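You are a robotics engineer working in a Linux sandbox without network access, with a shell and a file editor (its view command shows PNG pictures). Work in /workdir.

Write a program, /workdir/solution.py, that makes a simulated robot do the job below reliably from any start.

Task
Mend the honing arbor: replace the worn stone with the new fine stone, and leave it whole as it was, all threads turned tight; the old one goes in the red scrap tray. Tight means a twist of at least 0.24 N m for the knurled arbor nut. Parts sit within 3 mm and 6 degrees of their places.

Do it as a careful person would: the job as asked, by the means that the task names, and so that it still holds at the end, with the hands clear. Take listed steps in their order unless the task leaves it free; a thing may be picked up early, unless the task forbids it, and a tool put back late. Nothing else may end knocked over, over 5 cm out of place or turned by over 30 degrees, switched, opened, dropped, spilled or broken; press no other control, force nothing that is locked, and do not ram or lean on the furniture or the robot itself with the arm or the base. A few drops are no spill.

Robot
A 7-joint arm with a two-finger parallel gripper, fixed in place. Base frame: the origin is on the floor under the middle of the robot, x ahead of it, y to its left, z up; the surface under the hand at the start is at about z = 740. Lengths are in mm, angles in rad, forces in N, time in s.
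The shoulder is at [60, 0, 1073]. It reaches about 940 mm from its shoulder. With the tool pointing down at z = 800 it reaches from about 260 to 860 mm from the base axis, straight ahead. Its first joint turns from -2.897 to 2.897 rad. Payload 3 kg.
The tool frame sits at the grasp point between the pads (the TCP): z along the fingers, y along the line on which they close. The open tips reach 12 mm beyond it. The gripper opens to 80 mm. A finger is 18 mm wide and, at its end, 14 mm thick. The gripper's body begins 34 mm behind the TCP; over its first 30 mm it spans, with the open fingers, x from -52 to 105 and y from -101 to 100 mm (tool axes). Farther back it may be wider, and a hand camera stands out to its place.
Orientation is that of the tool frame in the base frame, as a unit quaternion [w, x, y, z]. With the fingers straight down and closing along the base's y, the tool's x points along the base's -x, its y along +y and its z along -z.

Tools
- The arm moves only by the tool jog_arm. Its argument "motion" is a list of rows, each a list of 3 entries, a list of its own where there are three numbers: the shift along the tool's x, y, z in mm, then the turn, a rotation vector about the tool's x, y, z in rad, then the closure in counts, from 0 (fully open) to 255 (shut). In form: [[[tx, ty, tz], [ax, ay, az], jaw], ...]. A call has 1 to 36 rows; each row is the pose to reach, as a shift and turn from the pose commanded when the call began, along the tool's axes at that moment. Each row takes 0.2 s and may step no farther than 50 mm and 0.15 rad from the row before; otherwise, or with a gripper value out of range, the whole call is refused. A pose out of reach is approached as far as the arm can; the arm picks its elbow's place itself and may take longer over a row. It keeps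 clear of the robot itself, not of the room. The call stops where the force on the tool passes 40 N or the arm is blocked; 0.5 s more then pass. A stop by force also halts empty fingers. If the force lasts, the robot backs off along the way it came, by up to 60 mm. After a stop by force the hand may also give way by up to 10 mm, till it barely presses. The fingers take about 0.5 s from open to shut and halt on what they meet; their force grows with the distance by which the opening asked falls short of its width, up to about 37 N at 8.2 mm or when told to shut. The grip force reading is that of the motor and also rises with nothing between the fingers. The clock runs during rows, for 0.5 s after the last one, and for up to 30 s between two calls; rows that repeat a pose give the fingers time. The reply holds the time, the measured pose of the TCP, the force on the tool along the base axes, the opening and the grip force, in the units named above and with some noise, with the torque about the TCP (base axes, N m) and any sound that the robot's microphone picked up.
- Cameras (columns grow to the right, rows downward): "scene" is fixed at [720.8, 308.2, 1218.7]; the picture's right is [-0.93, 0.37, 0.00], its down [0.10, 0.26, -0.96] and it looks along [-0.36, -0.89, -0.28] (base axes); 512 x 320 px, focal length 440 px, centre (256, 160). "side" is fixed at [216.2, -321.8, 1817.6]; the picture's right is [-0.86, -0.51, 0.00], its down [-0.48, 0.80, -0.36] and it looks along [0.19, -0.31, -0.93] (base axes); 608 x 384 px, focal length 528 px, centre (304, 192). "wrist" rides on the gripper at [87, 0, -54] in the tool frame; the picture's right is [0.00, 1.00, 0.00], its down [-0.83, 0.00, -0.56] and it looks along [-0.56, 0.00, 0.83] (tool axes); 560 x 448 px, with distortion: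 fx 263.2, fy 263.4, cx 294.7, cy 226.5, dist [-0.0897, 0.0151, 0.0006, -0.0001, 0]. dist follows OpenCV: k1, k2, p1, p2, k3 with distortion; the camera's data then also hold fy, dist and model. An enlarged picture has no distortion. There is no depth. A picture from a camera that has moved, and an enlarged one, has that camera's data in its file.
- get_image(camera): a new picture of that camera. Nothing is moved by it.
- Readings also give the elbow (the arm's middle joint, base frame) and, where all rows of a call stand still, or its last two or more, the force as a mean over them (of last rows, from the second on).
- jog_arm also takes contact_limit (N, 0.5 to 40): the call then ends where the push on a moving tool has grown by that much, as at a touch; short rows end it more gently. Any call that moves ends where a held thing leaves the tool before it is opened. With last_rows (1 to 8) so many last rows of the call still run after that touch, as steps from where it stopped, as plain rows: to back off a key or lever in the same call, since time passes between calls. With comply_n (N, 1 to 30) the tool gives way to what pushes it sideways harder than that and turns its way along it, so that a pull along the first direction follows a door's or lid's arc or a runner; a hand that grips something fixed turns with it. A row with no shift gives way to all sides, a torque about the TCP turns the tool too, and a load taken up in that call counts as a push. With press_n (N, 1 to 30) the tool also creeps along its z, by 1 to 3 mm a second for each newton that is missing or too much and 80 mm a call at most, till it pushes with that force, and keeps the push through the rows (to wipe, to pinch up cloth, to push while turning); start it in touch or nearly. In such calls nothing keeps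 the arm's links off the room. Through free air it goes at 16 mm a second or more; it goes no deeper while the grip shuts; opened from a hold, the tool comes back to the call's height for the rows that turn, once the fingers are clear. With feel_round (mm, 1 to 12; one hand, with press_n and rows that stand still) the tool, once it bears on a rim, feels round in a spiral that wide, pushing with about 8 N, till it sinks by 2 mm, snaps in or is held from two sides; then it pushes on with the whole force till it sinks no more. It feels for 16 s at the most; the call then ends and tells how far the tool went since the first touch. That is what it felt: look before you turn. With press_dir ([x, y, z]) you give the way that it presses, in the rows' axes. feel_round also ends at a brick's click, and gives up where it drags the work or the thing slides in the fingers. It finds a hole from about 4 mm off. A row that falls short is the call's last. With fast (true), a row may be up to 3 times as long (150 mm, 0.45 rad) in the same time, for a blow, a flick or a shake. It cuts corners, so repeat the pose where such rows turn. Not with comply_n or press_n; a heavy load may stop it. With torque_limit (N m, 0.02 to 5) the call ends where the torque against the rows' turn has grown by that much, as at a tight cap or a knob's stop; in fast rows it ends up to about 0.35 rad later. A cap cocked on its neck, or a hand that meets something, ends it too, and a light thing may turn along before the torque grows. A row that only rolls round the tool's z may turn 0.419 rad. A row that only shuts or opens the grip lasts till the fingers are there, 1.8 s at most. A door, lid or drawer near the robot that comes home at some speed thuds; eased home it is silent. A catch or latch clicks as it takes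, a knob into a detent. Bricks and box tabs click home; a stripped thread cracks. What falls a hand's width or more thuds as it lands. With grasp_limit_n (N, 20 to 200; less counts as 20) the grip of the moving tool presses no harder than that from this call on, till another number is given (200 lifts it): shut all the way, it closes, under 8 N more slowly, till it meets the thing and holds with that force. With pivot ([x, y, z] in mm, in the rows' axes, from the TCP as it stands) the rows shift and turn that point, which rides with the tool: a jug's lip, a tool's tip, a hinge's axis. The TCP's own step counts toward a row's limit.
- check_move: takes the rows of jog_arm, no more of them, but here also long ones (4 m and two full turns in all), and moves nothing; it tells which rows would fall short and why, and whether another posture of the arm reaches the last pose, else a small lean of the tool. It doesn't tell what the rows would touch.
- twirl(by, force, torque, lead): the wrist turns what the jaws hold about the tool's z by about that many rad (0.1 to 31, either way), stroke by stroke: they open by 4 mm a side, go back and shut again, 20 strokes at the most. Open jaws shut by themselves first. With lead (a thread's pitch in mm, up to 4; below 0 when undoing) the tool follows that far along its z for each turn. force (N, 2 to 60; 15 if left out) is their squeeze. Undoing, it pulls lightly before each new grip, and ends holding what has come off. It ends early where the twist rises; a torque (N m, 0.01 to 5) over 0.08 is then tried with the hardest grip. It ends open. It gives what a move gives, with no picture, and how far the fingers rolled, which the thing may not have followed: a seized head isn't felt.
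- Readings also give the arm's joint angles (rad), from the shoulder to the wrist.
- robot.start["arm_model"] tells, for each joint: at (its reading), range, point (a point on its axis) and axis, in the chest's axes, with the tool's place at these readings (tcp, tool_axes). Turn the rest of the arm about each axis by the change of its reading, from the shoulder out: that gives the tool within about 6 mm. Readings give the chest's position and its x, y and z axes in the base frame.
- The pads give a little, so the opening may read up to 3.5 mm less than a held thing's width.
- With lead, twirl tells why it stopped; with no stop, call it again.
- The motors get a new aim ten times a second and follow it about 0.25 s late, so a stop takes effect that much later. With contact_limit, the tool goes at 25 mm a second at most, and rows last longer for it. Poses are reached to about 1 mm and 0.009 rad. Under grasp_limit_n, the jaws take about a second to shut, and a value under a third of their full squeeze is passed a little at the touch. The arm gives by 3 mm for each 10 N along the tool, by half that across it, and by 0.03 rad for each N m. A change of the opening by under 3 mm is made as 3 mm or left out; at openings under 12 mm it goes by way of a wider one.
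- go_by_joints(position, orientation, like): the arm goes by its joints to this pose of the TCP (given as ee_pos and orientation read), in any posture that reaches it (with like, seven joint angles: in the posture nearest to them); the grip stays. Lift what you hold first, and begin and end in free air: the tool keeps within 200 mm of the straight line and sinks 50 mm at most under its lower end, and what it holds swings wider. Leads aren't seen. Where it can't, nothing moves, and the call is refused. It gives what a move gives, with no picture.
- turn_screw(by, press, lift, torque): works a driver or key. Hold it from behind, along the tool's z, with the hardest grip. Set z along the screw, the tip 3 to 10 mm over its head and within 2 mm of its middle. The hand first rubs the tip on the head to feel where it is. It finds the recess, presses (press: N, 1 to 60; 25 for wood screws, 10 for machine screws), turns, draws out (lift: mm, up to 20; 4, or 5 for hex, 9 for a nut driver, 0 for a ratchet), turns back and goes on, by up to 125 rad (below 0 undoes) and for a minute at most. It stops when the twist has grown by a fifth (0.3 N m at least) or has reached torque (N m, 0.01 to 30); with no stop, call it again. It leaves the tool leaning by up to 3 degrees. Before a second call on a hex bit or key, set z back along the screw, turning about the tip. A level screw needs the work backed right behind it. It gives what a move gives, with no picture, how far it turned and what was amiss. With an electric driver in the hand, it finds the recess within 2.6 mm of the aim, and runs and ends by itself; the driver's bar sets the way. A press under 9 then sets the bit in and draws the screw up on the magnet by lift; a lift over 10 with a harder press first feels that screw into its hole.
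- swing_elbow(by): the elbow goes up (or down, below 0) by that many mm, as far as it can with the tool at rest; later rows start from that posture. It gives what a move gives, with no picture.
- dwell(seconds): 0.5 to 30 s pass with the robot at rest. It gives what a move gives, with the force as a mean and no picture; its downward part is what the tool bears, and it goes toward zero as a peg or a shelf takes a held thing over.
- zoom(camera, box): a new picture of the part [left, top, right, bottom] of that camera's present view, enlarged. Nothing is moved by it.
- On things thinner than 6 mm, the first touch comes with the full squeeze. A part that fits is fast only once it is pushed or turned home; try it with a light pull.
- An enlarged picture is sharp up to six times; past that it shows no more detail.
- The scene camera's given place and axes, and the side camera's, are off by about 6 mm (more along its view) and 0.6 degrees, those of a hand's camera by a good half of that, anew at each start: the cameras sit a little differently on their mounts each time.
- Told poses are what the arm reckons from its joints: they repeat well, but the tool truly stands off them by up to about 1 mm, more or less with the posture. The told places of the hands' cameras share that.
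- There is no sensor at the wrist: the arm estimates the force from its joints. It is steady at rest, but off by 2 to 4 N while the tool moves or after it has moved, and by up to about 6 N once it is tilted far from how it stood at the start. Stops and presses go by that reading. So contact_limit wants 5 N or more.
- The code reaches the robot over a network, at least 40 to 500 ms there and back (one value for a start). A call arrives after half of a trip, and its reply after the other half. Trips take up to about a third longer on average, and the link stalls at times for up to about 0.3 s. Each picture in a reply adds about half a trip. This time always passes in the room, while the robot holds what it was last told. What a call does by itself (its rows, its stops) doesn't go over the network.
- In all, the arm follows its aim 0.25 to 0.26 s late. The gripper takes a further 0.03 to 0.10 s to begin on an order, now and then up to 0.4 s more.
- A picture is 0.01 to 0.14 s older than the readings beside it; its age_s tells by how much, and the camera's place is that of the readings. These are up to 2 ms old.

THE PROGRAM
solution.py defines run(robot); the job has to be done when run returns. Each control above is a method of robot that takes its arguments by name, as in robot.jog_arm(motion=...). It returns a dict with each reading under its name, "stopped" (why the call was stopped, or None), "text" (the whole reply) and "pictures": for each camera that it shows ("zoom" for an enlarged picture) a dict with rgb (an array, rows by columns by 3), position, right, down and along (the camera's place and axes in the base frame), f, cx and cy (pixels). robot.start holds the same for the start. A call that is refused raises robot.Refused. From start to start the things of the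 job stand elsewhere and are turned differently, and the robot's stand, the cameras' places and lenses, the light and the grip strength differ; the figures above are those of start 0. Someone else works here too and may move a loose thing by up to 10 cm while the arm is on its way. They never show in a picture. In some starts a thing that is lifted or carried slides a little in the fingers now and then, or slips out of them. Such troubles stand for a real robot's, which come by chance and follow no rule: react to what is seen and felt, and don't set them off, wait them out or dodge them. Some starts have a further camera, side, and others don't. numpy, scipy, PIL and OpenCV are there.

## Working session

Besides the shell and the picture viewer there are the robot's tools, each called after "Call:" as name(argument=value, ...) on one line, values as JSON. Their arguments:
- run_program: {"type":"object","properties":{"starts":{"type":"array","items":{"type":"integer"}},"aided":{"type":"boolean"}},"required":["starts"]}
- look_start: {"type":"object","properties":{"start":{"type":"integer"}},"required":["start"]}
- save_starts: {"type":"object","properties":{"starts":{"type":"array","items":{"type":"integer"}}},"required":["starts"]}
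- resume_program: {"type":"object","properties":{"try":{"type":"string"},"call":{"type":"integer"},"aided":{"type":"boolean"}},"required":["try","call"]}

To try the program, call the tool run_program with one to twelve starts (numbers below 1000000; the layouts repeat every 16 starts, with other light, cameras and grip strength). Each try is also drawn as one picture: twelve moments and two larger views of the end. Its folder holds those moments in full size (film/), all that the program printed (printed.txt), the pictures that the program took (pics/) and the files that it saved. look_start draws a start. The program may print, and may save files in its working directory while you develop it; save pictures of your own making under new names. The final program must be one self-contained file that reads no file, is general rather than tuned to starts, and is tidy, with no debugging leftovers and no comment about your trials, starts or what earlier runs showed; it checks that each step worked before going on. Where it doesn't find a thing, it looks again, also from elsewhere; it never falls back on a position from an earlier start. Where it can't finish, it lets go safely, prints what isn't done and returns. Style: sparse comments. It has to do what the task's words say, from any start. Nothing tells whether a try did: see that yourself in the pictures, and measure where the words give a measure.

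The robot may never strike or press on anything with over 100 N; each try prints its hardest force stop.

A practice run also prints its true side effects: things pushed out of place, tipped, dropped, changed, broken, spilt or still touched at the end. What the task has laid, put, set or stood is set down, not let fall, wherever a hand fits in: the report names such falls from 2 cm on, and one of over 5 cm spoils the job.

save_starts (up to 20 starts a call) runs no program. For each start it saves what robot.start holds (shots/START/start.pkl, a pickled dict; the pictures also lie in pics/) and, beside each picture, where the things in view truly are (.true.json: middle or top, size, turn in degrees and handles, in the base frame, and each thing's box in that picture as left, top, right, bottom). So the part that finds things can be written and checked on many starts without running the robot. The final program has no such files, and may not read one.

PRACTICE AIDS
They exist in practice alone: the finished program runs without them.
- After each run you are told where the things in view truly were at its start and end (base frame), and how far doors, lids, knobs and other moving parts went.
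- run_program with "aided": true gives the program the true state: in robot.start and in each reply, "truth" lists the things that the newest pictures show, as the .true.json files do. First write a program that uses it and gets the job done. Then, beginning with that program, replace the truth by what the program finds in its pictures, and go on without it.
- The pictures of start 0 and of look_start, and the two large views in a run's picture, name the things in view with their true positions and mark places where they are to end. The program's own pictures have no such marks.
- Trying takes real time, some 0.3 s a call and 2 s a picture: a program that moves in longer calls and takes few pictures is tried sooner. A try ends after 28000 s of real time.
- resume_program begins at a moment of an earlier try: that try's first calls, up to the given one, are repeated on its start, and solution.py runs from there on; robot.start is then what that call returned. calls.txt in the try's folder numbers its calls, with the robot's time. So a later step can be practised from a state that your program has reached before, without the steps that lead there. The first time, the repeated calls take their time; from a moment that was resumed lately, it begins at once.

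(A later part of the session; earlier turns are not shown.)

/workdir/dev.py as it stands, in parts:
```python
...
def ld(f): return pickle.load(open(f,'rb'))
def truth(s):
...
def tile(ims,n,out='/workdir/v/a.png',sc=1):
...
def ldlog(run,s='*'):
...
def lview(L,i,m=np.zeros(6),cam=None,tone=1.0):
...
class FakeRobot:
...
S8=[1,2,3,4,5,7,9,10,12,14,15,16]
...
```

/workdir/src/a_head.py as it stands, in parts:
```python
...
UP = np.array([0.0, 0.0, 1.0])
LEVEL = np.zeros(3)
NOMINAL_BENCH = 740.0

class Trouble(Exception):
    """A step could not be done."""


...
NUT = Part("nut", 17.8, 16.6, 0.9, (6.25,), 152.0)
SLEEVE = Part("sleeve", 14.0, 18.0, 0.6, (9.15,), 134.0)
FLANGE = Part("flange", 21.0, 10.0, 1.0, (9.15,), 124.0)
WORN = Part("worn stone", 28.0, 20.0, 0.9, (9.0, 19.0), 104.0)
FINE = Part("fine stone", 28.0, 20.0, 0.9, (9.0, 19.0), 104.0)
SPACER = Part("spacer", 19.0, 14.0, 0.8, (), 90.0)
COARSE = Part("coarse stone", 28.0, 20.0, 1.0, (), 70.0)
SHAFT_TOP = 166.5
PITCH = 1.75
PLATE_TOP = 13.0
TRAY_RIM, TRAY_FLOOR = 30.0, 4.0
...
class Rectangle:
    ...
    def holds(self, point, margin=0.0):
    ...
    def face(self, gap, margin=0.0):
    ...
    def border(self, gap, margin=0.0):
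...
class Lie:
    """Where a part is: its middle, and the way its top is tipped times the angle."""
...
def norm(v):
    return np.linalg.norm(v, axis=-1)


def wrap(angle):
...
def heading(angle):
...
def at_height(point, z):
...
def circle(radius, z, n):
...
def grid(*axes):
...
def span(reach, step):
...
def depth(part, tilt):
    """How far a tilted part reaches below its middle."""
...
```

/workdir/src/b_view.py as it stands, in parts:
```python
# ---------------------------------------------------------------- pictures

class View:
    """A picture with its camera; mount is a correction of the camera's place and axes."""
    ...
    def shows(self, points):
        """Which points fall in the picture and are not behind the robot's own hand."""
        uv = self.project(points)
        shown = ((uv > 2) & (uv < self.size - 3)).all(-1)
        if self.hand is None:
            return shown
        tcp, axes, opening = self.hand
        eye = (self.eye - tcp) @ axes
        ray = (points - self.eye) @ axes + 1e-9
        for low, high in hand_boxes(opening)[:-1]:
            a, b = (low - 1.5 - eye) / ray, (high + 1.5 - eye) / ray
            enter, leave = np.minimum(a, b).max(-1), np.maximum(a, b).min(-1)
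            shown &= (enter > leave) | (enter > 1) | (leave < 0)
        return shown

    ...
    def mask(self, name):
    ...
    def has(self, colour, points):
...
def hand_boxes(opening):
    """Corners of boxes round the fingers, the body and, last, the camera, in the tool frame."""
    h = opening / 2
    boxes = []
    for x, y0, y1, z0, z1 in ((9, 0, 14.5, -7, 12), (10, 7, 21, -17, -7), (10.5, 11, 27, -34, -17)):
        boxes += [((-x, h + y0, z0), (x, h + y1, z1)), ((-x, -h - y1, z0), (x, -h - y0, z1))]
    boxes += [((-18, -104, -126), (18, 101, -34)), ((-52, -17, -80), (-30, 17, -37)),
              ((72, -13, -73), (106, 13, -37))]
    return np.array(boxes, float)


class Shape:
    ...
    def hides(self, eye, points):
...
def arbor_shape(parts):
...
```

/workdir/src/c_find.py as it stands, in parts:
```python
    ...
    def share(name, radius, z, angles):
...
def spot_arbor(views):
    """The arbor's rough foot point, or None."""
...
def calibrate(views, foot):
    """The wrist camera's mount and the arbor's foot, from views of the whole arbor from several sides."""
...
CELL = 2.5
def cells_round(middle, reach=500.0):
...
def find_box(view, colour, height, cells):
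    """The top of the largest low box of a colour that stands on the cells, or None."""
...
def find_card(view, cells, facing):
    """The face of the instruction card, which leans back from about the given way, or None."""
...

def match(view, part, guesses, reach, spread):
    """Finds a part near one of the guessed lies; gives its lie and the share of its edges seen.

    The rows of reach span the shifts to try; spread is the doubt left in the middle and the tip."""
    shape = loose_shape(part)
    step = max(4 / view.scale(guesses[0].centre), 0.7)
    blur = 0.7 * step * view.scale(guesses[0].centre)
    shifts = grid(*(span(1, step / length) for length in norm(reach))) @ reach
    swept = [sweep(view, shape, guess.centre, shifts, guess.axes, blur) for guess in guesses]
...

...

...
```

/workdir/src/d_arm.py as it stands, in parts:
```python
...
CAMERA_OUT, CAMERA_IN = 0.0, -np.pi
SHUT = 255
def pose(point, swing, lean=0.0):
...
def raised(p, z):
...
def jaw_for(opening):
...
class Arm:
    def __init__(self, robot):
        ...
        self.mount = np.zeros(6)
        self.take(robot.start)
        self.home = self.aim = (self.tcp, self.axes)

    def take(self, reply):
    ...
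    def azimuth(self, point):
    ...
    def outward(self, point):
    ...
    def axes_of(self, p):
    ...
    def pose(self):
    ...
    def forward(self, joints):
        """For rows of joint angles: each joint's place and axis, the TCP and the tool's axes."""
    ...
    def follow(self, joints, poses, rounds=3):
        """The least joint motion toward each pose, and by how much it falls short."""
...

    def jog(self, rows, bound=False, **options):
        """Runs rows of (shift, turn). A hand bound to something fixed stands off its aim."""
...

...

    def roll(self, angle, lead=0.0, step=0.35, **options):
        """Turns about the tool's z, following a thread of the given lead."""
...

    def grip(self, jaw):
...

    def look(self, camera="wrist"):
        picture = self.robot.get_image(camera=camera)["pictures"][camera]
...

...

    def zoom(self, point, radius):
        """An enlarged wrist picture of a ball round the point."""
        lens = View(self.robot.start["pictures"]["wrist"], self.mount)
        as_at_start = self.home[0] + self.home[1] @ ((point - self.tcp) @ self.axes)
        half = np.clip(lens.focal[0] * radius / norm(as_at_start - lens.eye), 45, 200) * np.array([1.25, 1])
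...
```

View /workdir/v/a.png

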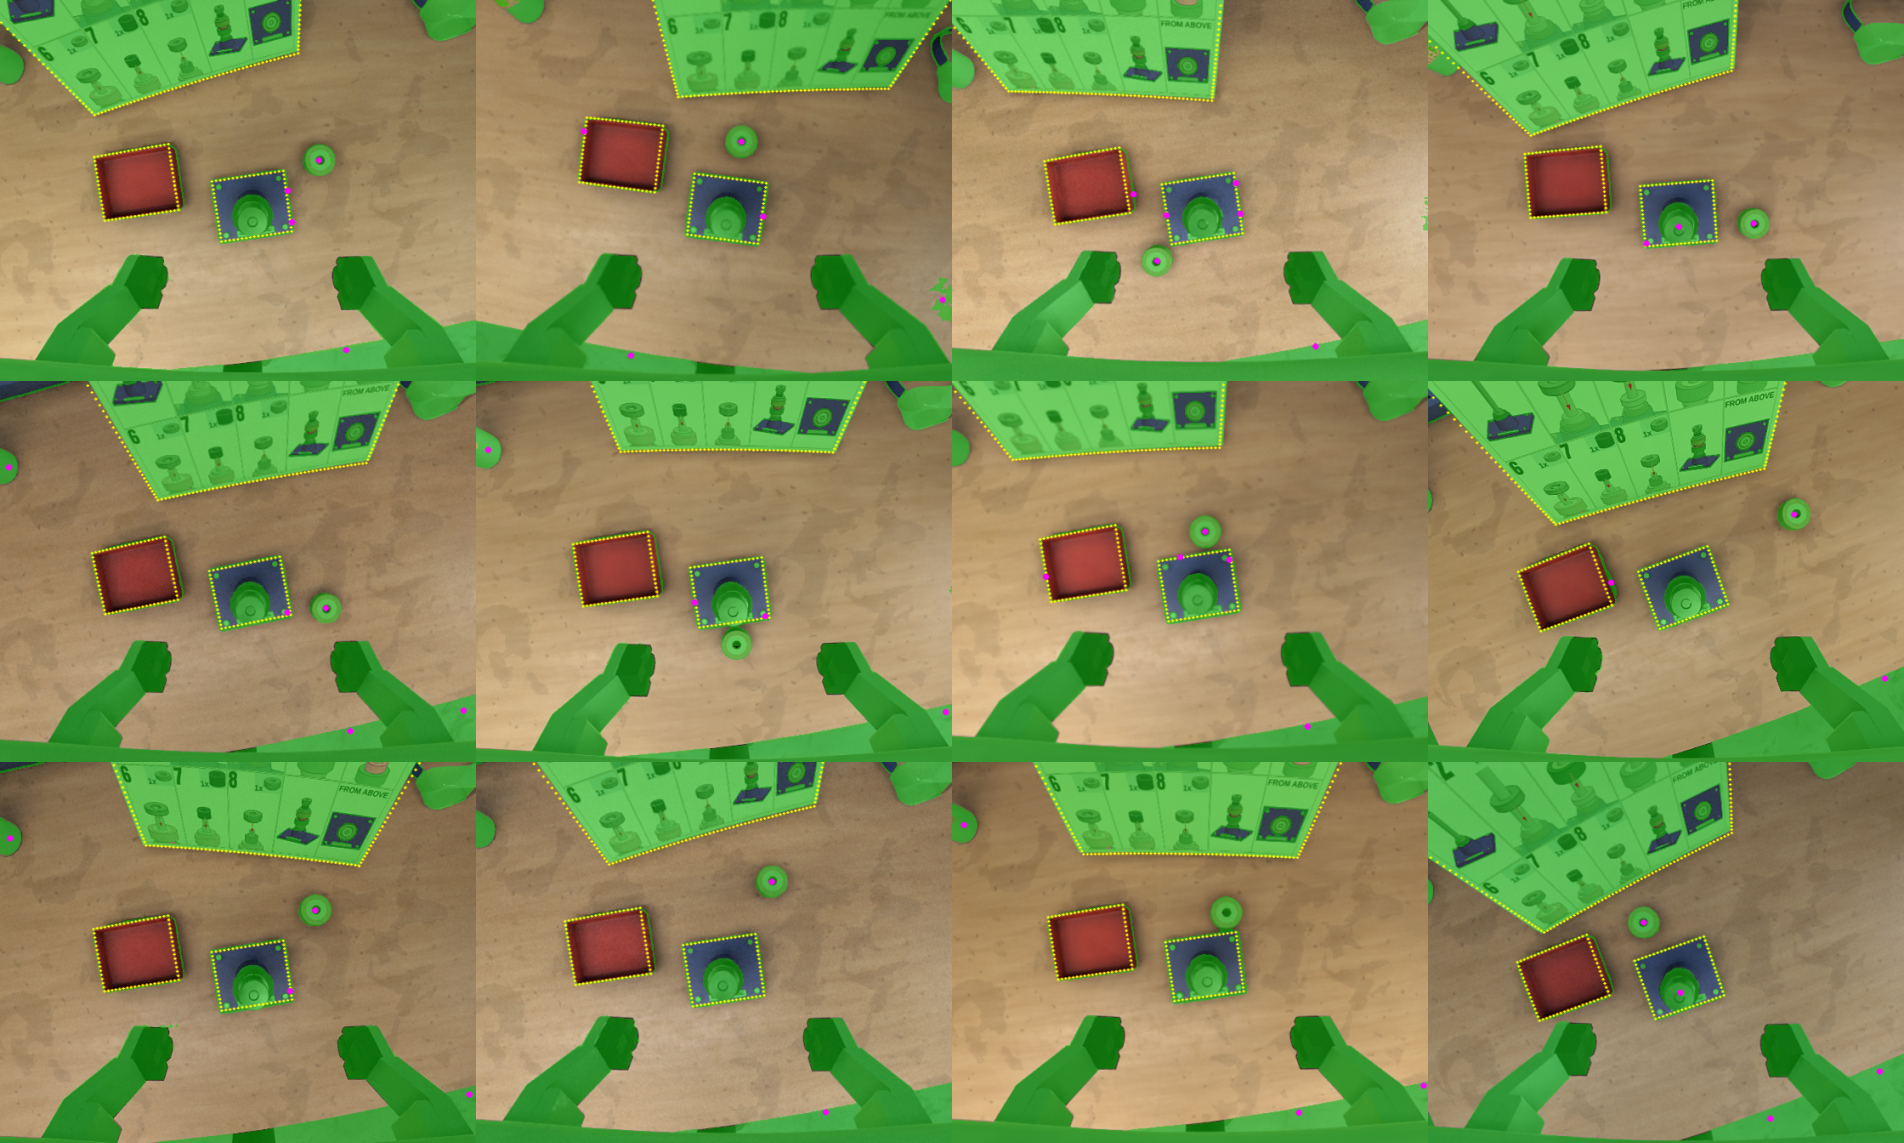

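```bash
cd /workdir && python3 - <<'E'
p='src/c_find.py'; s=open(p).read()
b=s.index("def match(")
s=s[:b]+'''def blobs(cells, marked, radius):
    """Places where marked cells gather in a spot of about that radius, the likeliest first."""
    density = marked.astype(np.float32)
    spots = cv2.GaussianBlur(density, (0, 0), 0.6 * radius / CELL) - cv2.GaussianBlur(density, (0, 0), 1.3 * radius / CELL)
    peaks = (spots > 0.1) & (spots == ndimage.maximum_filter(spots, int(2 * radius / CELL)))
    return cells[peaks][np.argsort(-spots[peaks])]


'''+s[b:]
open(p,'w').write(s)

p='src/b_view.py'; s=open(p).read()
old=s[s.index("    boxes += [((-18, -104"):s.index("    return np.array(boxes, float)")]
s=s.replace(old,'''    boxes += [((-18, -104, -126), (18, 101, -34)), ((-52, -17, -80), (-30, 17, -37)),
              ((-32, -100, -130), (32, 100, -62)), ((30, -12, -85), (72, 12, -58)), ((72, -13, -73), (106, 13, -37))]
''')
s=s.replace("hand_boxes(opening)[:-1]","hand_boxes(opening)[:7]")
s=s.replace("round the fingers, the body and, last, the camera, in","round the fingers, the palm and what stands out from it, in")
open(p,'w').write(s)

p='src/d_arm.py'; s=open(p).read()
s=s.replace('''        self.take(robot.start)
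        self.home = self.aim = (self.tcp, self.axes)
''','''        self.wood_tone = 1.0
        self.take(robot.start)
        self.home = self.aim = (self.tcp, self.axes)
        lens = View(robot.start["pictures"]["wrist"])
        self.lens_offset = (lens.eye - self.tcp) @ lens.axes
''')
s=s.replace('''    def jog(self, rows''','''    def clearance(self, joints, opening, balls, load=0.0):
        """For rows of joint angles: how near hand, wrist and a load of that radius come to the balls."""
        places, spindles, tcp, axes = self.forward(joints)
        centres = balls[:, :3].astype(np.float32)
        local = ((centres - tcp[:, None]) @ axes).astype(np.float32)
        gaps = norm(local) - load if load else np.inf
        for low, high in hand_boxes(opening).astype(np.float32):
            gaps = np.minimum(gaps, norm(local - np.clip(local, low, high)))
        back, side, elbow, wrist = -axes[:, :, 2], spindles[:, 5], places[:, 3], places[:, 5]
        forearm = wrist + 0.35 * (elbow - wrist)
        for a, b, radius in ((tcp + 125 * back, tcp + 207 * back, 46), (tcp + 207 * back, wrist, 55),
                             (wrist + 70 * side, forearm + 40 * side, 60), (wrist, elbow, 58)):
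            rod, to = (b - a)[:, None].astype(np.float32), centres - a[:, None].astype(np.float32)
            t = np.clip((to * rod).sum(-1, keepdims=True) / (rod ** 2).sum(-1, keepdims=True), 0, 1)
            gaps = np.minimum(gaps, norm(to - t * rod) - radius)
        return (gaps - balls[:, 3]).min(1)

    def jog(self, rows''')
old=s[s.index('    def look(self'):s.index('    def zoom(')]
s=s.replace(old,'''    def rest(self):
        self.take(self.robot.dwell(seconds=0.5))

    def view_of(self, picture):
        axes = np.column_stack([picture[k] for k in ("right", "down", "along")])
        picture = dict(picture, position=self.tcp + axes @ self.lens_offset)
        return View(picture, self.mount, (self.tcp, self.axes, self.opening), self.wood_tone)

    def look(self):
        self.rest()
        return self.view_of(self.robot.get_image(camera="wrist")["pictures"]["wrist"])

''')
s=s.replace('''        """An enlarged wrist picture of a ball round the point."""
''','''        """An enlarged wrist picture of a ball round the point."""
        self.rest()
''')
open(p,'w').write(s)
p='src/a_head.py'; s=open(p).read()
s=s.replace("    return np.linalg.norm(v, axis=-1)",'    return np.sqrt(np.einsum("...i,...i", v, v))')
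open(p,'w').write(s)
E
cat > src/e_plan.py <<'E'
# ---------------------------------------------------------------- planning

SWINGS = np.radians(np.arange(15, -286, -15))
LEANS = np.radians([-24, -12, 0, 10, 20, 30, 38, 44])
CARRY = 212.0
HOVER = 50.0
MARGIN = 4.0


def balls(points, radius):
    return np.column_stack([points, np.full(len(points), radius)])


def part_balls(part, lie):
    half = part.height / 2
    return balls(lie.centre + circle(part.radius - 0.7 * half, 0, 12) @ lie.axes.T, half)


def grasp_poses(arm, part, lie, swings, leans):
    """Poses that put the pads on the part's wall with the fingertips just over its floor."""
    floor = lie.centre[2] - depth(part, norm(lie.tip))
    tips = 9 * np.abs(np.sin(leans)) + 12 * np.cos(leans)
    points = lie.centre - 0.17 * part.radius * np.sin(leans)[:, None] * heading(arm.azimuth(lie.centre) + swings)
    points[:, 2] = np.maximum(floor + tips + 1.4, lie.centre[2])
    return np.column_stack([points, swings, leans])


def over(goals, bench):
    """The poses from which goals are reached straight down; at the arbor, these lie over the shaft."""
    hovers = np.array(goals)
    hovers[..., 2] = np.where(goals[..., 2] > bench + COARSE.seat, bench + CARRY, goals[..., 2] + HOVER)
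    return hovers


def weigh(arm, goals, bench, opening, obstacles):
    """A cost for each goal, infinite where the arm can't come down on it freely."""
    hovers = over(goals, bench)
    joints = np.tile(arm.joints, (len(goals), 1))
    for poses in np.linspace(arm.pose, hovers, 14)[1:]:
        joints, _ = arm.follow(joints, poses, rounds=2)
    obstacles = obstacles[norm(obstacles[:, :2] - goals[:, :2].mean(0)) < 400]
    gaps = np.full(len(goals), 25.0)
    for poses in np.linspace(hovers, goals, 3):
        joints, short = arm.follow(joints, poses, rounds=6)
        gaps[short > 1] = 0
        free = gaps >= MARGIN
        if free.any() and len(obstacles):
            gaps[free] = np.minimum(gaps[free], arm.clearance(joints[free], opening, obstacles))
    slack = np.minimum(joints - arm.limits[:, 0], arm.limits[:, 1] - joints).min(1)
    strain = np.maximum(0.25 - slack, 0) + np.maximum(0.9 - joints[:, 3], 0)
    costs = 40 * strain + 1.5 * np.abs(goals[:, 3] - arm.pose[3]) - gaps
    return np.where(gaps >= MARGIN, costs, np.inf)


def route(arm, goal, bench, opening, obstacles, load):
    """The lowest clear way to a pose, as a list of poses, or None."""
    start = arm.pose
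    margin = min(2 * MARGIN, arm.clearance(arm.joints[None], opening, obstacles, load)[0] - 1)
    ways = [[goal]] + [[raised(start, max(start[2], bench + z)), raised(goal, max(goal[2], bench + z)), goal]
                       for z in (CARRY, CARRY + 100)]
    for way in ways:
        joints = [arm.joints[None]]
        for a, b in zip([start] + way, way):
            for p in np.linspace(a, b, int(norm((b - a) * [1, 1, 1, 150, 200]) / 20) + 2)[1:]:
                reached, short = arm.follow(joints[-1], p[None], rounds=2)
                joints.append(reached)
        gaps = arm.clearance(np.vstack(joints), opening, obstacles, load)
        if gaps.min() >= min(margin, gaps[-1] - 1) and short[0] < 3:
            return way
    return None


E
cat > src/f_job.py <<'E'
# ---------------------------------------------------------------- the job

SEEN = 0.45
FLAT = [3, 3, 0.3, 0.003, 0.003]


@dataclass
class Hold:
    """A part in the hand: its middle in the tool frame and the lean at which it is level."""
    part: Part
    centre: np.ndarray
    lean: float


class Job:
    def __init__(self, robot):
        self.robot = robot
        self.arm = Arm(robot)
        self.foot = self.plate = self.tray = self.card = self.hold = None
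        self.cells = self.room = None
        self.lies = {}

    @property
    def bench(self):
        return self.foot[2]

    def seat(self, part):
        return Lie(self.foot + UP * (part.seat + part.height / 2), LEVEL)

    def on_shaft(self, lie):
        return norm((lie.centre - self.foot)[:2]) < 8 and lie.centre[2] > self.bench + SPACER.seat

    def floor_at(self, point):
        if self.plate.holds(point):
            return self.bench + PLATE_TOP
        return self.bench + (TRAY_FLOOR if self.tray.holds(point) else 0)

    def obstacles(self, without=None, above=-np.inf):
        column = [(2, 12), *[(8, z) for z in range(18, 145, 5)], *[(6, z) for z in range(145, 164, 3)]]
        groups = [np.array([[*self.foot + UP * z, radius] for radius, z in column]),
                  balls(self.foot + circle(18, 20, 10), 12), balls(self.foot + np.outer([35, 50, 60], UP), 22),
                  balls(self.plate.face(12, 3) - UP * 6, 6), balls(self.tray.border(6) - UP * 3, 3)]
        if self.card is not None:
            groups.append(balls(self.card.face(22), 14))
        lies = {COARSE: self.seat(COARSE), SPACER: self.seat(SPACER), **self.lies}
        groups += [part_balls(part, lie) for part, lie in lies.items() if part != without]
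        found = np.vstack(groups)
        return found[found[:, 2] + found[:, 3] > above]

    # ---- moving

    def move(self, goal, **options):
        """Moves, and tells whether something was in the way."""
        stopped = self.arm.move(goal, **options)
        self.check_hold(stopped)
        return stopped

    def check_hold(self, stopped):
        if self.hold is None:
            return
        if stopped:
            self.arm.grip(SHUT)
        part = self.hold.part
        if self.arm.opening < 2 * part.radius - 6:
            self.hold = None
            raise Mishap(f"the {part.name} slipped out of the fingers")

    def travel(self, goal):
        load = self.hold.part.radius if self.hold else 0.0
        way = route(self.arm, goal, self.bench, self.arm.opening, self.obstacles(), load)
        if way is None:
            raise Mishap("there is no clear way")
        for p in way:
            if norm((p - self.arm.pose) * [1, 1, 1, 100, 100]) > 1 and self.move(p):
                raise Mishap("the arm was stopped on its way")

    def settle(self, goal):
        for _ in range(3):
            miss = self.arm.pose - goal
            if norm(miss[:3]) < 0.4 and norm(miss[3:]) < 0.01:
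                return
            self.move(goal)

    def rise(self):
        here = self.arm.pose
        if here[2] < self.bench + CARRY - 1 and self.move(over(here, self.bench), step=8):
            raise Mishap("the hand was held back on its way up")

    # ---- looking

    def seek_arbor(self):
        arm = self.arm
        foot = spot_arbor([arm.view_of(picture) if name == "wrist" else View(picture)
                           for name, picture in self.robot.start["pictures"].items()])
        sweeps = arm.azimuth(arm.tcp) + np.array([0, -0.6, 0.6, -1.2, 1.2, -1.8, 1.8])
        guesses = [at_height(arm.shoulder + 700 * heading(a), NOMINAL_BENCH) for a in sweeps if abs(a) < 2.4]
        for guess in guesses if foot is None else [foot, *guesses]:
            arm.swing_round(pose(guess - 190 * arm.outward(guess) + UP * 340, CAMERA_IN))
            view = arm.look()
            foot = spot_arbor([view])
            if foot is not None and norm(foot - guess) > 60:
                arm.swing_round(pose(foot - 190 * arm.outward(foot) + UP * 340, CAMERA_IN))
                view = arm.look()
                foot = spot_arbor([view])
            if foot is not None:
                arm.wood_tone = np.median(view.rgb[view.mask("wood")], 0) + 4
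                return foot
        raise Trouble("the arbor was not found")

    def measure_arbor(self):
        """Finds the arbor's axis and the camera's mount by eye, and the height by touching the nut."""
        arm = self.arm
        foot, views = self.seek_arbor(), []
        for swing in np.radians([-270, -180, -90, 0]):
            arm.move(pose(foot + UP * CARRY, swing))
            views.append(arm.zoom(foot + UP * 135, 58))
        mount, foot, found = calibrate(views, foot)
        print('calibrated', mount, foot, found)
        if np.median(found) < 0.35:
            raise Mishap("the arbor was not made out from near")
        touch = NUT.seat + NUT.height + 12.4
        arm.grip(SHUT)
        arm.move(pose(foot + UP * (touch + 8), CAMERA_OUT), step=5, contact_limit=8)
        touched = arm.move(pose(foot + UP * (touch - 20), CAMERA_OUT), step=1.2, contact_limit=6)
        rise = arm.tcp[2] - foot[2] - touch
        arm.move(pose(foot + UP * (CARRY + rise), CAMERA_OUT))
        arm.grip(0)
        print('rise', rise)
        if not touched:
            raise Mishap("the nut was not felt where it was seen")
        mount[:3] += rise * views[0].told_axes[2]
        arm.mount, self.foot = mount, foot + UP * rise
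        self.lies = {part: self.seat(part) for part in (WORN, FLANGE, SLEEVE, NUT)}

    def lookouts(self):
        """Goes from one pose to the next in which the camera looks down on the bench, and gives its views."""
        out = self.arm.outward(self.foot)
        for ahead, aside in ((0, 0), (-60, 170), (-60, -170), (-200, 0), (-150, 380), (-150, -380)):
            point = self.foot + ahead * out + aside * np.cross(UP, out) + UP * 340
            if self.arm.tcp[2] < self.bench + CARRY - 5:
                self.move(raised(self.arm.pose, self.bench + CARRY))
            self.move(pose(point, CAMERA_OUT, 0.55 + ahead / 700))
            yield self.arm.look()

    def survey(self):
        """Finds the arbor's plate, the tray, the card and the free room on the bench."""
        self.cells = cells_round(self.foot)
        bare = np.zeros(self.cells.shape[:2], bool)
        tray = card = None
        for view in self.lookouts():
            bare |= view.has("bare", self.cells)
            card = card or find_card(view, self.cells, self.arm.azimuth(self.foot))
            tray = tray or find_box(view, "red", TRAY_RIM, self.cells)
            self.plate = self.plate or find_box(view, "blue", PLATE_TOP, cells_round(self.foot, 120))
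            if tray and self.plate:
                self.tray, self.card = tray, card or self.card
                self.room = CELL * ndimage.distance_transform_edt(ndimage.binary_closing(bare, iterations=2))
                return
        raise Mishap("the scrap tray was not found")

    def see_on_shaft(self, part, view=None):
        """The part's lie if it is on the shaft, at whatever height, else None."""
        travel = (SHAFT_TOP - part.seat) / 2
        middle = Lie(self.seat(part).centre + UP * (travel - 1), LEVEL)
        view = view or self.arm.zoom(middle.centre, part.radius + travel + 12)
        lie, found = match(view, part, [middle], np.diag([1, 1, travel + 1]), [0.7, 0.7, 2, 0.003, 0.003])
        print('on shaft?', part.name, lie.centre - self.seat(part).centre, round(found, 2))
        return lie if found > SEEN else None

    def see_loose(self, view, part, point):
        """The part's lie if it is near the point, flat or tipped, else None."""
        def guess(tip):
            return Lie(at_height(point, self.floor_at(point) + depth(part, norm(tip))), tip)

        def fits(lie):
            pink = view.share("pink", lie.centre + grid(*[span(0.8 * part.radius, 3)] * 2, [0]))
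            return (pink > 0.12) == (part == FINE)

        lie, found = match(view, part, [guess(LEVEL)], 22 * np.eye(3)[:2], FLAT)
        print('loose?', part.name, lie.centre, round(found, 2))
        if found < SEEN + 0.1:
            tips = [tilt * heading(a) for tilt in (0.3, 0.7, 1.15, np.pi / 2) for a in span(np.pi, np.pi / 8)[1:]]
            guesses = [guess(tip) for tip in tips]
            guesses = [g for g in guesses if g.axes[:, 2] @ (view.eye - g.centre) > -20]
            tipped, tipped_found = match(view, part, guesses, 14 * np.eye(3)[:2], [3, 3, 2, 0.15, 0.15])
            print('tipped?', part.name, tipped.centre, tipped.tip, round(tipped_found, 2))
            if tipped_found > max(found + 0.1, SEEN + 0.05):
                lie, found = tipped, tipped_found
        return lie if found > SEEN and fits(lie) else None

    def search(self, part):
        """Looks for a part all over the bench, from as many places as it takes."""
        self.lies.pop(part, None)
        for view in self.lookouts():
            cells = cells_round(at_height(view.eye, self.bench + 12), 600)
            marked = view.has("thing", cells) & ~arbor_shape([]).hides(view.eye - self.foot, cells - self.foot)
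            others = [lie.centre for lie in self.lies.values()]
            spots = [spot for spot in blobs(cells, marked, part.radius)
                     if all(norm(spot - other) > 20 for other in others)]
            for spot in spots[:5]:
                lie = self.see_loose(self.arm.zoom(spot, 65), part, spot)
                if lie:
                    return lie
        raise Trouble(f"the {part.name} was not found")

    def locate(self, part):
        if part not in self.lies:
            lie = None
            if norm((self.arm.tcp - self.foot)[:2]) < 25:
                lie = self.see_on_shaft(part)
            self.lies[part] = lie or self.search(part)
        return self.lies[part]

    def held_lie(self):
        here = self.arm.pose
        ahead = heading(self.arm.azimuth(here) + here[3])
        return Lie(self.arm.tcp + self.arm.axes @ self.hold.centre, ahead * (self.hold.lean - here[4])), ahead

    def see_hold(self):
        """Measures how the part sits in the fingers."""
        arm, part = self.arm, self.hold.part
        view = arm.zoom(self.held_lie()[0].centre, part.radius + 22)
        self.check_hold(None)
        was, ahead = self.held_lie()
        guesses = [Lie(was.centre, was.tip + ahead * tilt) for tilt in span(0.36, 0.06)]
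        lie, found = match(view, part, guesses, arm.axes.T * [[10], [1], [10]], [2, 2, 2, 0.05, 0.05])
        if found > SEEN - 0.1:
            self.hold = Hold(part, (lie.centre - arm.tcp) @ arm.axes, arm.pose[4] + lie.tip @ ahead)
        print('hold', part.name, (lie.centre - arm.tcp) @ arm.axes, 'moved', (lie.centre - was.centre) @ arm.axes, np.degrees(lie.tip), round(found, 2))

    # ---- handling

    def grasps(self, part, lie):
        """Ways to grip a part: the poses, the leans at which it would then be level, and their costs."""
        swings = SWINGS
        if norm(lie.tip) > 0.1:
            toward = np.arctan2(lie.tip[1], lie.tip[0]) - self.arm.azimuth(lie.centre)
            swings = wrap(toward) + np.pi * np.arange(-2, 2)
            swings = swings[(swings < 0.5) & (swings > -5.1)]
        swings, leans = grid(swings, LEANS).T
        poses = grasp_poses(self.arm, part, lie, swings, leans)
        levels = leans + heading(self.arm.azimuth(lie.centre) + swings) @ lie.tip
        floor = lie.centre[2] - depth(part, norm(lie.tip))
        costs = weigh(self.arm, poses, self.bench, gape(part), self.obstacles(part, floor + 3))
        return poses, levels, costs + 8 * np.abs(levels)

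    def best_grasp(self, part, lie, leans):
        poses, levels, costs = self.grasps(part, lie)
        costs += 100 * (np.abs(levels[:, None] - leans).min(1) > 0.04)
        costs += 300 * np.abs(levels - np.clip(levels, LEANS[0], LEANS[-1]))
        if part == NUT and self.on_shaft(lie):
            costs[poses[:, 4] != 0] = np.inf
        print('grasp', part.name, np.degrees(poses[costs.argmin(), 3:]), costs.min().round(), np.isfinite(costs).sum())
        if np.isinf(costs.min()):
            raise Mishap(f"the hand can't get at the {part.name}")
        return poses[costs.argmin()]

    def pick(self, part, leans):
        """Lifts a part from wherever it is, if it can be done so that it is level at one of the leans."""
        arm = self.arm
        arm.jaw = jaw_for(gape(part))
        for _ in range(5):
            was = self.locate(part)
            goal = self.best_grasp(part, was, leans)
            self.travel(over(goal, self.bench))
            if self.on_shaft(was):
                lie = self.see_on_shaft(part) or was
            else:
                lie = self.see_loose(arm.zoom(was.centre, part.radius + 35), part, was.centre)
            self.lies[part] = lie or self.search(part)
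            if lie and norm(lie.centre - was.centre) < 6 and norm(np.cross(lie.axes[:, 2], was.axes[:, 2])) < 0.15:
                break
        else:
            raise Mishap(f"the {part.name} was not where it had been seen")
        goal = grasp_poses(arm, part, lie, goal[3:4], goal[4:])[0]
        self.move(over(goal, self.bench))
        self.move(goal, step=5, contact_limit=8)
        if norm(arm.tcp - goal[:3]) > 3:
            raise Mishap(f"the fingers met something over the {part.name}")
        arm.grip(SHUT)
        print('gripped', part.name, arm.opening, arm.tcp - goal[:3])
        if not -4 < arm.opening - 2 * part.radius < 2:
            raise Mishap(f"the fingers missed the {part.name}")
        level = arm.pose[4] + heading(arm.azimuth(goal) + goal[3]) @ lie.tip
        self.hold = Hold(part, (lie.centre - arm.tcp) @ arm.axes * [1, 0, 1], level)
        if part == NUT and self.on_shaft(lie):
            self.unscrew()
        del self.lies[part]
        self.rise()
        self.see_hold()

    def put_poses(self, spots, swings):
        """Poses in which the held part rests on the spots, as level as the hand allows."""
        lean = np.clip(self.hold.lean, LEANS[0], LEANS[-1])
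        centres = spots + UP * depth(self.hold.part, self.hold.lean - lean)
        poses = np.column_stack([centres, swings, np.full(len(swings), lean)])
        poses[:, :3] -= self.arm.axes_of(poses) @ self.hold.centre
        return poses

    def carry(self, spots):
        """Brings the held part over the best of the spots; gives the pose that sets it down, or None."""
        index, swings = grid(np.arange(len(spots)), SWINGS).T
        spots = spots[index.astype(int)]
        poses = self.put_poses(spots, swings)
        costs = weigh(self.arm, poses, self.bench, gape(self.hold.part), self.obstacles(above=spots[0, 2] + 3))
        best = (costs + index).argmin()
        print('carry', spots[best], np.degrees(poses[best, 3:]), costs[best].round())
        if np.isinf(costs[best]):
            return None
        self.travel(over(poses[best], self.bench))
        self.see_hold()
        return self.put_poses(spots[[best]], swings[[best]])[0]

    def let_go(self):
        part = self.hold.part
        self.lies[part], self.hold = self.held_lie()[0], None
        self.arm.grip(jaw_for(gape(part)))
        self.rise()

    def set_down(self, spots):
        """Sets the held part on one of the spots; tells whether the hand could get there."""
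        arm, part = self.arm, self.hold.part
        goal = self.carry(spots)
        if goal is None:
            return False
        self.move(over(goal, self.bench))
        if not self.move(raised(goal, goal[2] + 5), step=5, contact_limit=8):
            self.move(raised(goal, goal[2] - 4), step=1.5, contact_limit=6)
        print('set down', part.name, arm.tcp - goal[:3])
        if arm.tcp[2] > goal[2] + 8:
            self.rise()
            return False
        self.let_go()
        spot = self.lies.pop(part).centre
        self.lies[part] = self.see_loose(arm.zoom(spot, part.radius + 35), part, spot) or self.search(part)
        return True

    def park(self):
        """Sets the held part on a free place of the bench."""
        cells, room = self.cells[::10, ::10].reshape(-1, 3), self.room[::10, ::10].ravel()
        for lie in self.lies.values():
            room = np.minimum(room, norm(cells - lie.centre) - 30)
        reach = norm((cells - self.arm.shoulder)[:, :2])
        costs = (norm((cells - self.arm.tcp)[:, :2]) + 8 * np.maximum(85 - room, 0)
                 + 3 * np.maximum(np.abs(reach - 640) - 90, 0) + 3 * np.maximum(180 - norm(cells - self.foot), 0))
        costs[room < 45] = np.inf
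        for _ in range(3):
            spot = cells[costs.argmin()]
            if np.isfinite(costs.min()) and self.set_down(spot[None]):
                return
            costs[norm(cells - spot) < 90] = np.inf
        raise Mishap(f"no free place was found for the {self.hold.part.name}")

    def slide_on(self):
        """Lowers the held part over the shaft; tells whether it went down to its seat or onto the thread."""
        arm, part = self.arm, self.hold.part
        if part == NUT and abs(self.hold.lean) > 0.05:
            return False
        goal = self.carry((self.foot + UP * part.seat)[None])
        if goal is None or abs(goal[4] - self.hold.lean) > 0.02:
            return False
        top = goal[2] + SHAFT_TOP - part.seat
        home = top - 3 if part == NUT else goal[2] + 2.5
        self.settle(raised(goal, top + 5))
        self.move(raised(goal, top - 9), step=1.5, contact_limit=6)
        print('entered', part.name, arm.tcp - at_height(goal, top), arm.force)
        if arm.tcp[2] > top - 3:
            self.check_hold(arm.press(6, feel_round=3))
            print('felt round', arm.tcp - at_height(goal, top), arm.force)
        if part != NUT and arm.tcp[2] < top - 3:
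            for limit in (6, 9, 12):
                self.move(raised(arm.pose, goal[2] - 3), step=2.5, contact_limit=limit)
                print('slid', part.name, arm.tcp - goal[:3], arm.force)
                if arm.tcp[2] < home:
                    break
        if arm.tcp[2] > home:
            self.rise()
            return False
        if part == NUT:
            self.check_hold(arm.press(5))
            arm.roll(min(1.5, arm.roll_room(1)), press_n=5, pivot=self.hold.centre.tolist())
        self.let_go()
        lie = self.see_on_shaft(part)
        if lie is None:
            del self.lies[part]
            raise Mishap(f"the {part.name} is not on the shaft")
        self.lies[part] = lie
        if part != NUT and lie.centre[2] > self.seat(part).centre[2] + 3:
            raise Mishap(f"the {part.name} is not down on its seat")
        return True

    def deliver(self, part, target, put):
        """Fetches a part for a target lie, taking it anew on the bench until put succeeds."""
        poses, _, costs = self.grasps(part, target)
        leans = np.array([0.0]) if part == NUT else np.unique(poses[costs < costs.min() + 15, 4])
        print('deliver', part.name, np.degrees(leans))
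        if not len(leans):
            raise Mishap(f"the hand can't reach the place for the {part.name}")
        for _ in range(4):
            if self.hold is None:
                self.pick(part, leans)
            if put():
                return
            self.park()
        raise Mishap(f"the {part.name} did not go into its place")

    # ---- the nut

    def regrip_nut(self, way):
        """Takes the nut anew, wound back for a long turn that way; gives its height over its seat."""
        arm = self.arm
        self.hold = None
        arm.grip(jaw_for(2 * NUT.radius + 14))
        arm.roll(-way * arm.roll_room(-way), step=0.41)
        lie = self.see_on_shaft(NUT)
        if lie is None:
            self.lies.pop(NUT, None)
            raise Mishap("the nut is not on the shaft")
        self.lies[NUT] = lie
        goal = grasp_poses(arm, NUT, lie, arm.pose[3:4], np.zeros(1))[0]
        self.move(goal, step=5)
        arm.grip(SHUT)
        self.hold = Hold(NUT, (lie.centre - arm.tcp) @ arm.axes * [1, 0, 1], 0.0)
        self.check_hold(None)
        return lie.centre[2] - self.seat(NUT).centre[2]

    def unscrew(self):
        arm = self.arm
        for _ in range(16):
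            height = self.regrip_nut(-1)
            self.check_hold(arm.roll(-arm.roll_room(-1), PITCH, bound=True))
            if height > 7:
                here = arm.pose
                self.move(raised(here, here[2] + 5), step=1, contact_limit=5)
                print('pull', arm.tcp - here[:3], arm.force)
                if arm.tcp[2] > here[2] + 4:
                    return
                self.move(here)
        raise Mishap("the nut did not come off")

    def mean_twist(self, steps):
        readings = []
        for _ in range(steps):
            self.arm.roll(0.07, bound=True)
            readings.append(self.arm.twist)
        print('twist', np.array(readings))
        return np.mean(readings)

    def screw_down(self):
        arm = self.arm
        for _ in range(16):
            height = self.regrip_nut(1)
            stopped = arm.roll(arm.roll_room(1), PITCH, bound=True, torque_limit=0.25)
            print('stroke', round(height, 2), stopped)
            self.check_hold(stopped)
            if height < (2 if stopped else 0.6):
                break
        self.regrip_nut(1)
        self.mean_twist(16)
        self.hold = None
        arm.grip(jaw_for(2 * NUT.radius + 14))
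        arm.roll(-1.12)
        self.mean_twist(16)
        self.rise()

    # ---- the steps

    def take_off(self, part):
        if self.hold is None and self.on_shaft(self.locate(part)):
            self.pick(part, np.array([0.0]))
        if self.hold:
            self.park()

    def scrap(self):
        if self.hold:
            self.park()
        self.survey()
        middle = at_height(self.tray.centre, self.bench + TRAY_FLOOR)
        shifts = grid([0, -1, 1], [0, -1, 1]) * (self.tray.halves - 47) @ self.tray.sides
        self.deliver(WORN, Lie(middle + UP * WORN.height / 2, LEVEL), lambda: self.set_down(middle + shifts))

    def put_on(self, part):
        self.deliver(part, self.seat(part), self.slide_on)

    def recover(self):
        if self.hold is None:
            self.arm.grip(jaw_for(min(self.arm.opening + 20, 80)))
        if self.foot is not None:
            self.rise()

    def insist(self, step, *arguments):
        for attempt in range(8):
            try:
                if attempt:
                    self.recover()
                return step(*arguments)
            except Mishap as mishap:
                reason = str(mishap)
                print(f"Trying again: {reason}.")
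        raise Trouble(reason)


def gape(part):
    return 2 * part.radius + 20


def run(robot):
    job = Job(robot)
    steps = [("find the arbor", job.measure_arbor), ("look over the bench", job.survey),
             ("find the fine stone", job.locate, FINE)]
    steps += [(f"take off the {part.name}", job.take_off, part) for part in (NUT, SLEEVE, FLANGE)]
    steps += [("lay the worn stone in the scrap tray", job.scrap)]
    steps += [(f"put on the {part.name}", job.put_on, part) for part in (FINE, FLANGE, SLEEVE, NUT)]
    steps += [("tighten the nut", job.screw_down)]
    for done, (_, *step) in enumerate(steps):
        try:
            job.insist(*step)
        except (Trouble, robot.Refused) as trouble:
            print(f"Stopped: {trouble}. Not done: {'; '.join(name for name, *_ in steps[done:])}.")
            return
    print("Done.")
E
python3 - <<'E'
p='/workdir/src/d_arm.py'; s=open(p).read()
s=s.replace('''    def roll(self''','''    def swing_round(self, goal):
        """Goes to a pose on an arc round the shoulder."""
        start = self.pose
        angles = [self.azimuth(p) for p in (start, goal)]
        radii = [norm((p[:3] - self.shoulder)[:2]) for p in (start, goal)]
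        for t in np.linspace(0, 1, int(abs(angles[1] - angles[0]) / 0.9) + 2)[1:]:
            p = start + t * (goal - start)
            p[:2] = (self.shoulder + np.interp(t, [0, 1], radii) * heading(np.interp(t, [0, 1], angles)))[:2]
            self.move(p)

    def roll_room(self, way):
        """How far the tool can turn about its z that way (1 or -1)."""
        joint = abs(self.limits[6, int(way > 0)] - self.joints[6]) - 0.15
        return max(min(joint, way * (self.pose[3] + 2.3) + 2.8), 0)

    def press(self, force, **options):
        return self.jog([(np.zeros(3), np.zeros(3))] * 4, press_n=force, **options)

    def roll(self''')
open(p,'w').write(s)
p='/workdir/src/a_head.py'; s=open(p).read()
s=s.replace('''class Trouble(Exception):
    """A step could not be done."""
''','''class Mishap(Exception):
    """A step went wrong and can be tried again."""


class Trouble(Exception):
    """The job cannot go on."""
''')
open(p,'w').write(s)
E
cat > devlog.py <<'E'


_run = run
def run(robot):
    import pickle, os, time, builtins
    log = []
    notes = open('notes.txt', 'w')
    def keep(name, kw, o):
        o2 = {k: v for k, v in o.items() if k != 'pictures'}
        o2['pictures'] = {c: dict(p, rgb=cv2.imencode('.png', p['rgb'])[1]) for c, p in o.get('pictures', {}).items()}
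        log.append((name, kw, o2))
        st = o.get('stopped')
        if st and 'as much as' not in st: print('STOP', st[:150])
        snd = [l for l in o.get('text', '').splitlines() if l.startswith(('sound', 'heard'))]
        if snd: print('SOUND', snd)
    class Proxy:
        start = robot.start
        Refused = robot.Refused
        def __getattr__(self, name):
            def call(**kw):
                o = getattr(robot, name)(**kw)
                keep(name, kw, o)
                return o
            return call
    def say(*a):
        t = [o['time'] for _, _, o in log if o.get('time') is not None][-1]
        builtins.print(f'[{len(log) - 1}|{t:.0f}]', *a, file=notes, flush=True)
        if str(a[0])[:2] in ('Tr', 'St', 'Do', 'Th'): builtins.print(f'[{len(log) - 1}]', *a)
    globals()['print'] = say
    keep('start', {}, robot.start)
    np.set_printoptions(precision=2, suppress=True, linewidth=200)
    jobs = []
    init = Job.__init__
    def spy(self, r):
        init(self, r); jobs.append(self)
    Job.__init__ = spy
    try:
        _run(Proxy())
    finally:
        pickle.dump(log, open('log.pkl', 'wb'))
        j = jobs[0]
        pickle.dump(dict(mount=j.arm.mount, tone=j.arm.wood_tone, foot=j.foot, lens=j.arm.lens_offset,
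                         **{k: vars(getattr(j, k)) for k in ('plate', 'tray', 'card') if getattr(j, k)}), open('state.pkl', 'wb'))
E
cat > build.sh <<'E'
cd /workdir; cat src/*.py > solution.py; [ "$1" = final ] || cat devlog.py >> solution.py; python3 -m py_compile solution.py; wc -l solution.py
E
sh build.sh
cat > t10.py <<'E'
from dev import *
import time
M=ld('v/M8.pkl')
for s in S8:
    L=ldlog(8,s); m,foot=M[s]; v=lview(L,7,m); tone=np.median(v.rgb[v.mask('wood')],0)+4; v=lview(L,7,m,tone=tone); th=truth(s)
    st=dict(L[0][2]); st['pictures']={k:dict(p,rgb=cv2.imdecode(p['rgb'],1)) for k,p in st['pictures'].items()}
    j=Job(FakeRobot(st)); j.foot=foot; j.arm.take(L[9][2]); ch=cells_round(foot)
    j.plate=find_box(v,'blue',13,cells_round(foot,120)); j.tray=find_box(v,'red',30,ch); j.card=find_card(v,ch,j.arm.azimuth(foot))
    print('start',s)
    for name,part,lie in (('fine',FINE,Lie(np.array(th['fine stone']['centre']),LEVEL)),('seat',WORN,j.seat(WORN)),('tray',WORN,Lie(at_height(j.tray.centre,foot[2]+14),LEVEL)),('flange',FLANGE,j.seat(FLANGE))):
        t0=time.time(); P,lv,c=j.grasps(part,lie); t1=time.time()
        r=route(j.arm,over(P[c.argmin()],foot[2]),foot[2],76,j.obstacles(),0)
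        print('  ',name,'%.1f %.1f'%(t1-t0,time.time()-t1),r and len(r),' '.join('%d:%s'%(np.degrees(l).round(),'-' if np.isinf(c[P[:,4]==l].min()) else '%.0f@%d(%d)'%(c[P[:,4]==l].min(),np.degrees(P[P[:,4]==l][c[P[:,4]==l].argmin(),3]).round(),np.isfinite(c[P[:,4]==l]).sum())) for l in LEANS))
E
python3 t10.py
```

```text
1301 solution.py
start 1
   fine 0.1 0.0 1 -24:-14@-120(3) -12:-7@-120(2) 0:- 10:- 20:2@15(1) 30:-10@-15(2) 38:- 44:-
   seat 0.1 0.0 1 -24:- -12:- 0:- 10:- 20:- 30:- 38:- 44:-2@0(12)
   tray 0.1 0.0 3 -24:4@-180(2) -12:-3@-150(6) 0:-6@-45(14) 10:-6@-45(5) 20:-2@0(5) 30:- 38:- 44:-
   flange 0.1 0.0 1 -24:-3@-45(18) -12:-3@0(21) 0:- 10:-3@0(21) 20:-4@0(21) 30:-5@0(16) 38:-6@0(13) 44:-7@0(12)
start 2
   fine 0.1 0.0 None -24:- -12:- 0:- 10:- 20:- 30:- 38:- 44:-
   seat 0.1 0.0 1 -24:- -12:- 0:- 10:- 20:- 30:- 38:- 44:-2@0(12)
   tray 0.1 0.0 1 -24:4@-195(3) -12:- 0:- 10:- 20:-2@-15(5) 30:- 38:- 44:-
   flange 0.1 0.0 1 -24:-3@-45(18) -12:-3@0(21) 0:- 10:-3@0(21) 20:-4@0(21) 30:-5@0(15) 38:-6@0(13) 44:-7@0(12)
start 3
   fine 0.1 0.0 1 -24:-17@-195(8) -12:-18@-195(13) 0:-25@-15(14) 10:-23@-15(16) 20:-22@-15(14) 30:-20@-15(9) 38:-19@-30(8) 44:-18@-45(5)
   seat 0.1 0.0 1 -24:- -12:- 0:- 10:- 20:- 30:- 38:- 44:-2@0(12)
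   tray 0.1 0.0 3 -24:3@-180(4) -12:-3@-150(6) 0:-5@-45(14) 10:-6@15(5) 20:-3@0(5) 30:- 38:- 44:-
   flange 0.1 0.0 1 -24:-3@-45(18) -12:-3@0(21) 0:- 10:-3@0(21) 20:-4@0(21) 30:-5@0(14) 38:-6@0(14) 44:-7@0(12)
start 4
   fine 0.1 0.0 3 -24:-19@-90(10) -12:-22@-60(18) 0:-24@-45(21) 10:-22@-45(21) 20:-19@-75(11) 30:-14@-270(6) 38:-13@-270(4) 44:-12@-270(4)
   seat 0.1 0.0 1 -24:- -12:- 0:- 10:- 20:- 30:- 38:- 44:-2@0(10)
   tray 0.1 0.0 1 -24:3@-165(4) -12:- 0:- 10:- 20:-1@0(4) 30:- 38:- 44:-
   flange 0.1 0.0 1 -24:-2@-75(15) -12:-1@-60(18) 0:- 10:-3@0(21) 20:-4@0(14) 30:-5@0(12) 38:-6@0(10) 44:-7@0(10)
start 5
   fine 0.1 0.0 3 -24:-21@-30(16) -12:-23@-30(19) 0:-24@-45(21) 10:-22@-45(21) 20:-17@-105(19) 30:-15@-240(9) 38:-13@-255(7) 44:-12@-255(7)
   seat 0.1 0.0 1 -24:- -12:- 0:- 10:- 20:- 30:- 38:- 44:-1@15(12)
   tray 0.1 0.0 3 -24:3@-180(2) -12:-3@-150(6) 0:-8@-150(12) 10:-5@-30(5) 20:-2@0(4) 30:- 38:- 44:-
   flange 0.1 0.0 1 -24:-3@-45(18) -12:-3@0(21) 0:- 10:-3@0(21) 20:-4@0(21) 30:-5@0(16) 38:-6@0(14) 44:-7@0(12)
start 7
   fine 0.1 0.0 3 -24:-17@-165(5) -12:-19@-165(5) 0:-12@-165(5) 10:0@-135(3) 20:- 30:-6@-15(3) 38:-11@15(2) 44:6@-30(1)
   seat 0.1 0.0 1 -24:- -12:- 0:- 10:- 20:- 30:- 38:- 44:-1@-15(14)
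   tray 0.1 0.0 3 -24:3@-165(3) -12:-1@-150(6) 0:-9@-45(11) 10:-5@-45(5) 20:-2@0(5) 30:- 38:- 44:-
   flange 0.1 0.0 1 -24:-4@-15(21) -12:-3@0(21) 0:- 10:-3@0(21) 20:-4@0(21) 30:-5@0(16) 38:-6@0(14) 44:-7@0(14)
start 9
   fine 0.1 0.0 None -24:- -12:- 0:- 10:- 20:- 30:- 38:- 44:-
   seat 0.1 0.0 1 -24:- -12:- 0:- 10:- 20:- 30:- 38:- 44:-1@15(12)
   tray 0.1 0.0 3 -24:3@-165(4) -12:-2@-150(6) 0:-6@-45(11) 10:-6@15(5) 20:-3@0(5) 30:- 38:- 44:-
   flange 0.1 0.0 1 -24:-3@-45(18) -12:-3@0(21) 0:- 10:-3@0(21) 20:-4@0(21) 30:-5@0(16) 38:-6@0(14) 44:-7@0(12)
start 10
   fine 0.0 0.0 1 -24:- -12:- 0:- 10:- 20:- 30:-16@0(3) 38:-10@0(1) 44:-
   seat 0.1 0.0 1 -24:- -12:- 0:- 10:- 20:- 30:- 38:- 44:-1@-15(14)
   tray 0.1 0.0 3 -24:2@-150(4) -12:-7@-30(10) 0:-12@-30(12) 10:-8@-30(10) 20:-4@0(4) 30:- 38:- 44:-
   flange 0.1 0.0 1 -24:-3@-30(21) -12:-3@0(21) 0:- 10:-3@0(21) 20:-4@0(21) 30:-5@0(15) 38:-6@0(13) 44:-7@0(14)
start 12
   fine 0.1 0.0 1 -24:-18@-135(3) -12:-13@-120(5) 0:-14@-45(17) 10:-1@-285(2) 20:-3@-285(2) 30:-3@-285(2) 38:-2@-285(3) 44:-0@-285(1)
   seat 0.1 0.0 1 -24:- -12:- 0:- 10:- 20:- 30:- 38:- 44:-1@-30(18)
   tray 0.1 0.0 3 -24:3@-165(3) -12:-5@-45(11) 0:-10@-45(11) 10:-5@-45(11) 20:-2@0(10) 30:- 38:- 44:-
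   flange 0.1 0.0 1 -24:-4@0(21) -12:-3@0(21) 0:- 10:-3@0(21) 20:-4@0(21) 30:-5@0(21) 38:-6@0(21) 44:-6@-30(18)
start 14
   fine 0.0 0.0 None -24:- -12:- 0:- 10:- 20:- 30:- 38:- 44:-
   seat 0.1 0.0 1 -24:- -12:- 0:- 10:- 20:- 30:- 38:- 44:-1@15(12)
   tray 0.1 0.0 3 -24:3@-180(4) -12:-3@-150(6) 0:-6@-45(14) 10:-6@15(5) 20:-3@0(5) 30:- 38:- 44:-
   flange 0.1 0.0 1 -24:-3@-45(18) -12:-3@0(21) 0:- 10:-3@0(21) 20:-4@0(21) 30:-5@0(16) 38:-6@0(14) 44:-7@0(12)
start 15
   fine 0.1 0.0 None -24:- -12:- 0:- 10:- 20:- 30:- 38:- 44:-
   seat 0.1 0.0 1 -24:- -12:- 0:- 10:- 20:- 30:- 38:- 44:-1@15(14)
   tray 0.1 0.0 3 -24:3@-165(3) -12:-1@-150(6) 0:-9@-45(11) 10:-5@-45(5) 20:-2@0(5) 30:- 38:- 44:-
   flange 0.1 0.0 1 -24:-4@15(21) -12:-3@0(21) 0:- 10:-3@0(21) 20:-4@0(21) 30:-5@0(18) 38:-6@0(14) 44:-7@15(14)
start 16
   fine 0.1 0.0 3 -24:- -12:-6@-195(2) 0:- 10:- 20:- 30:- 38:- 44:-
   seat 0.1 0.0 1 -24:- -12:- 0:- 10:- 20:- 30:- 38:- 44:-1@-15(14)
   tray 0.1 0.0 3 -24:2@-150(4) -12:-7@-30(7) 0:-12@-30(12) 10:-8@-30(10) 20:-4@0(4) 30:- 38:- 44:-
   flange 0.1 0.0 1 -24:-3@-30(21) -12:-3@0(21) 0:- 10:-3@0(21) 20:-4@0(21) 30:-5@0(16) 38:-6@0(14) 44:-7@-15(14)
```

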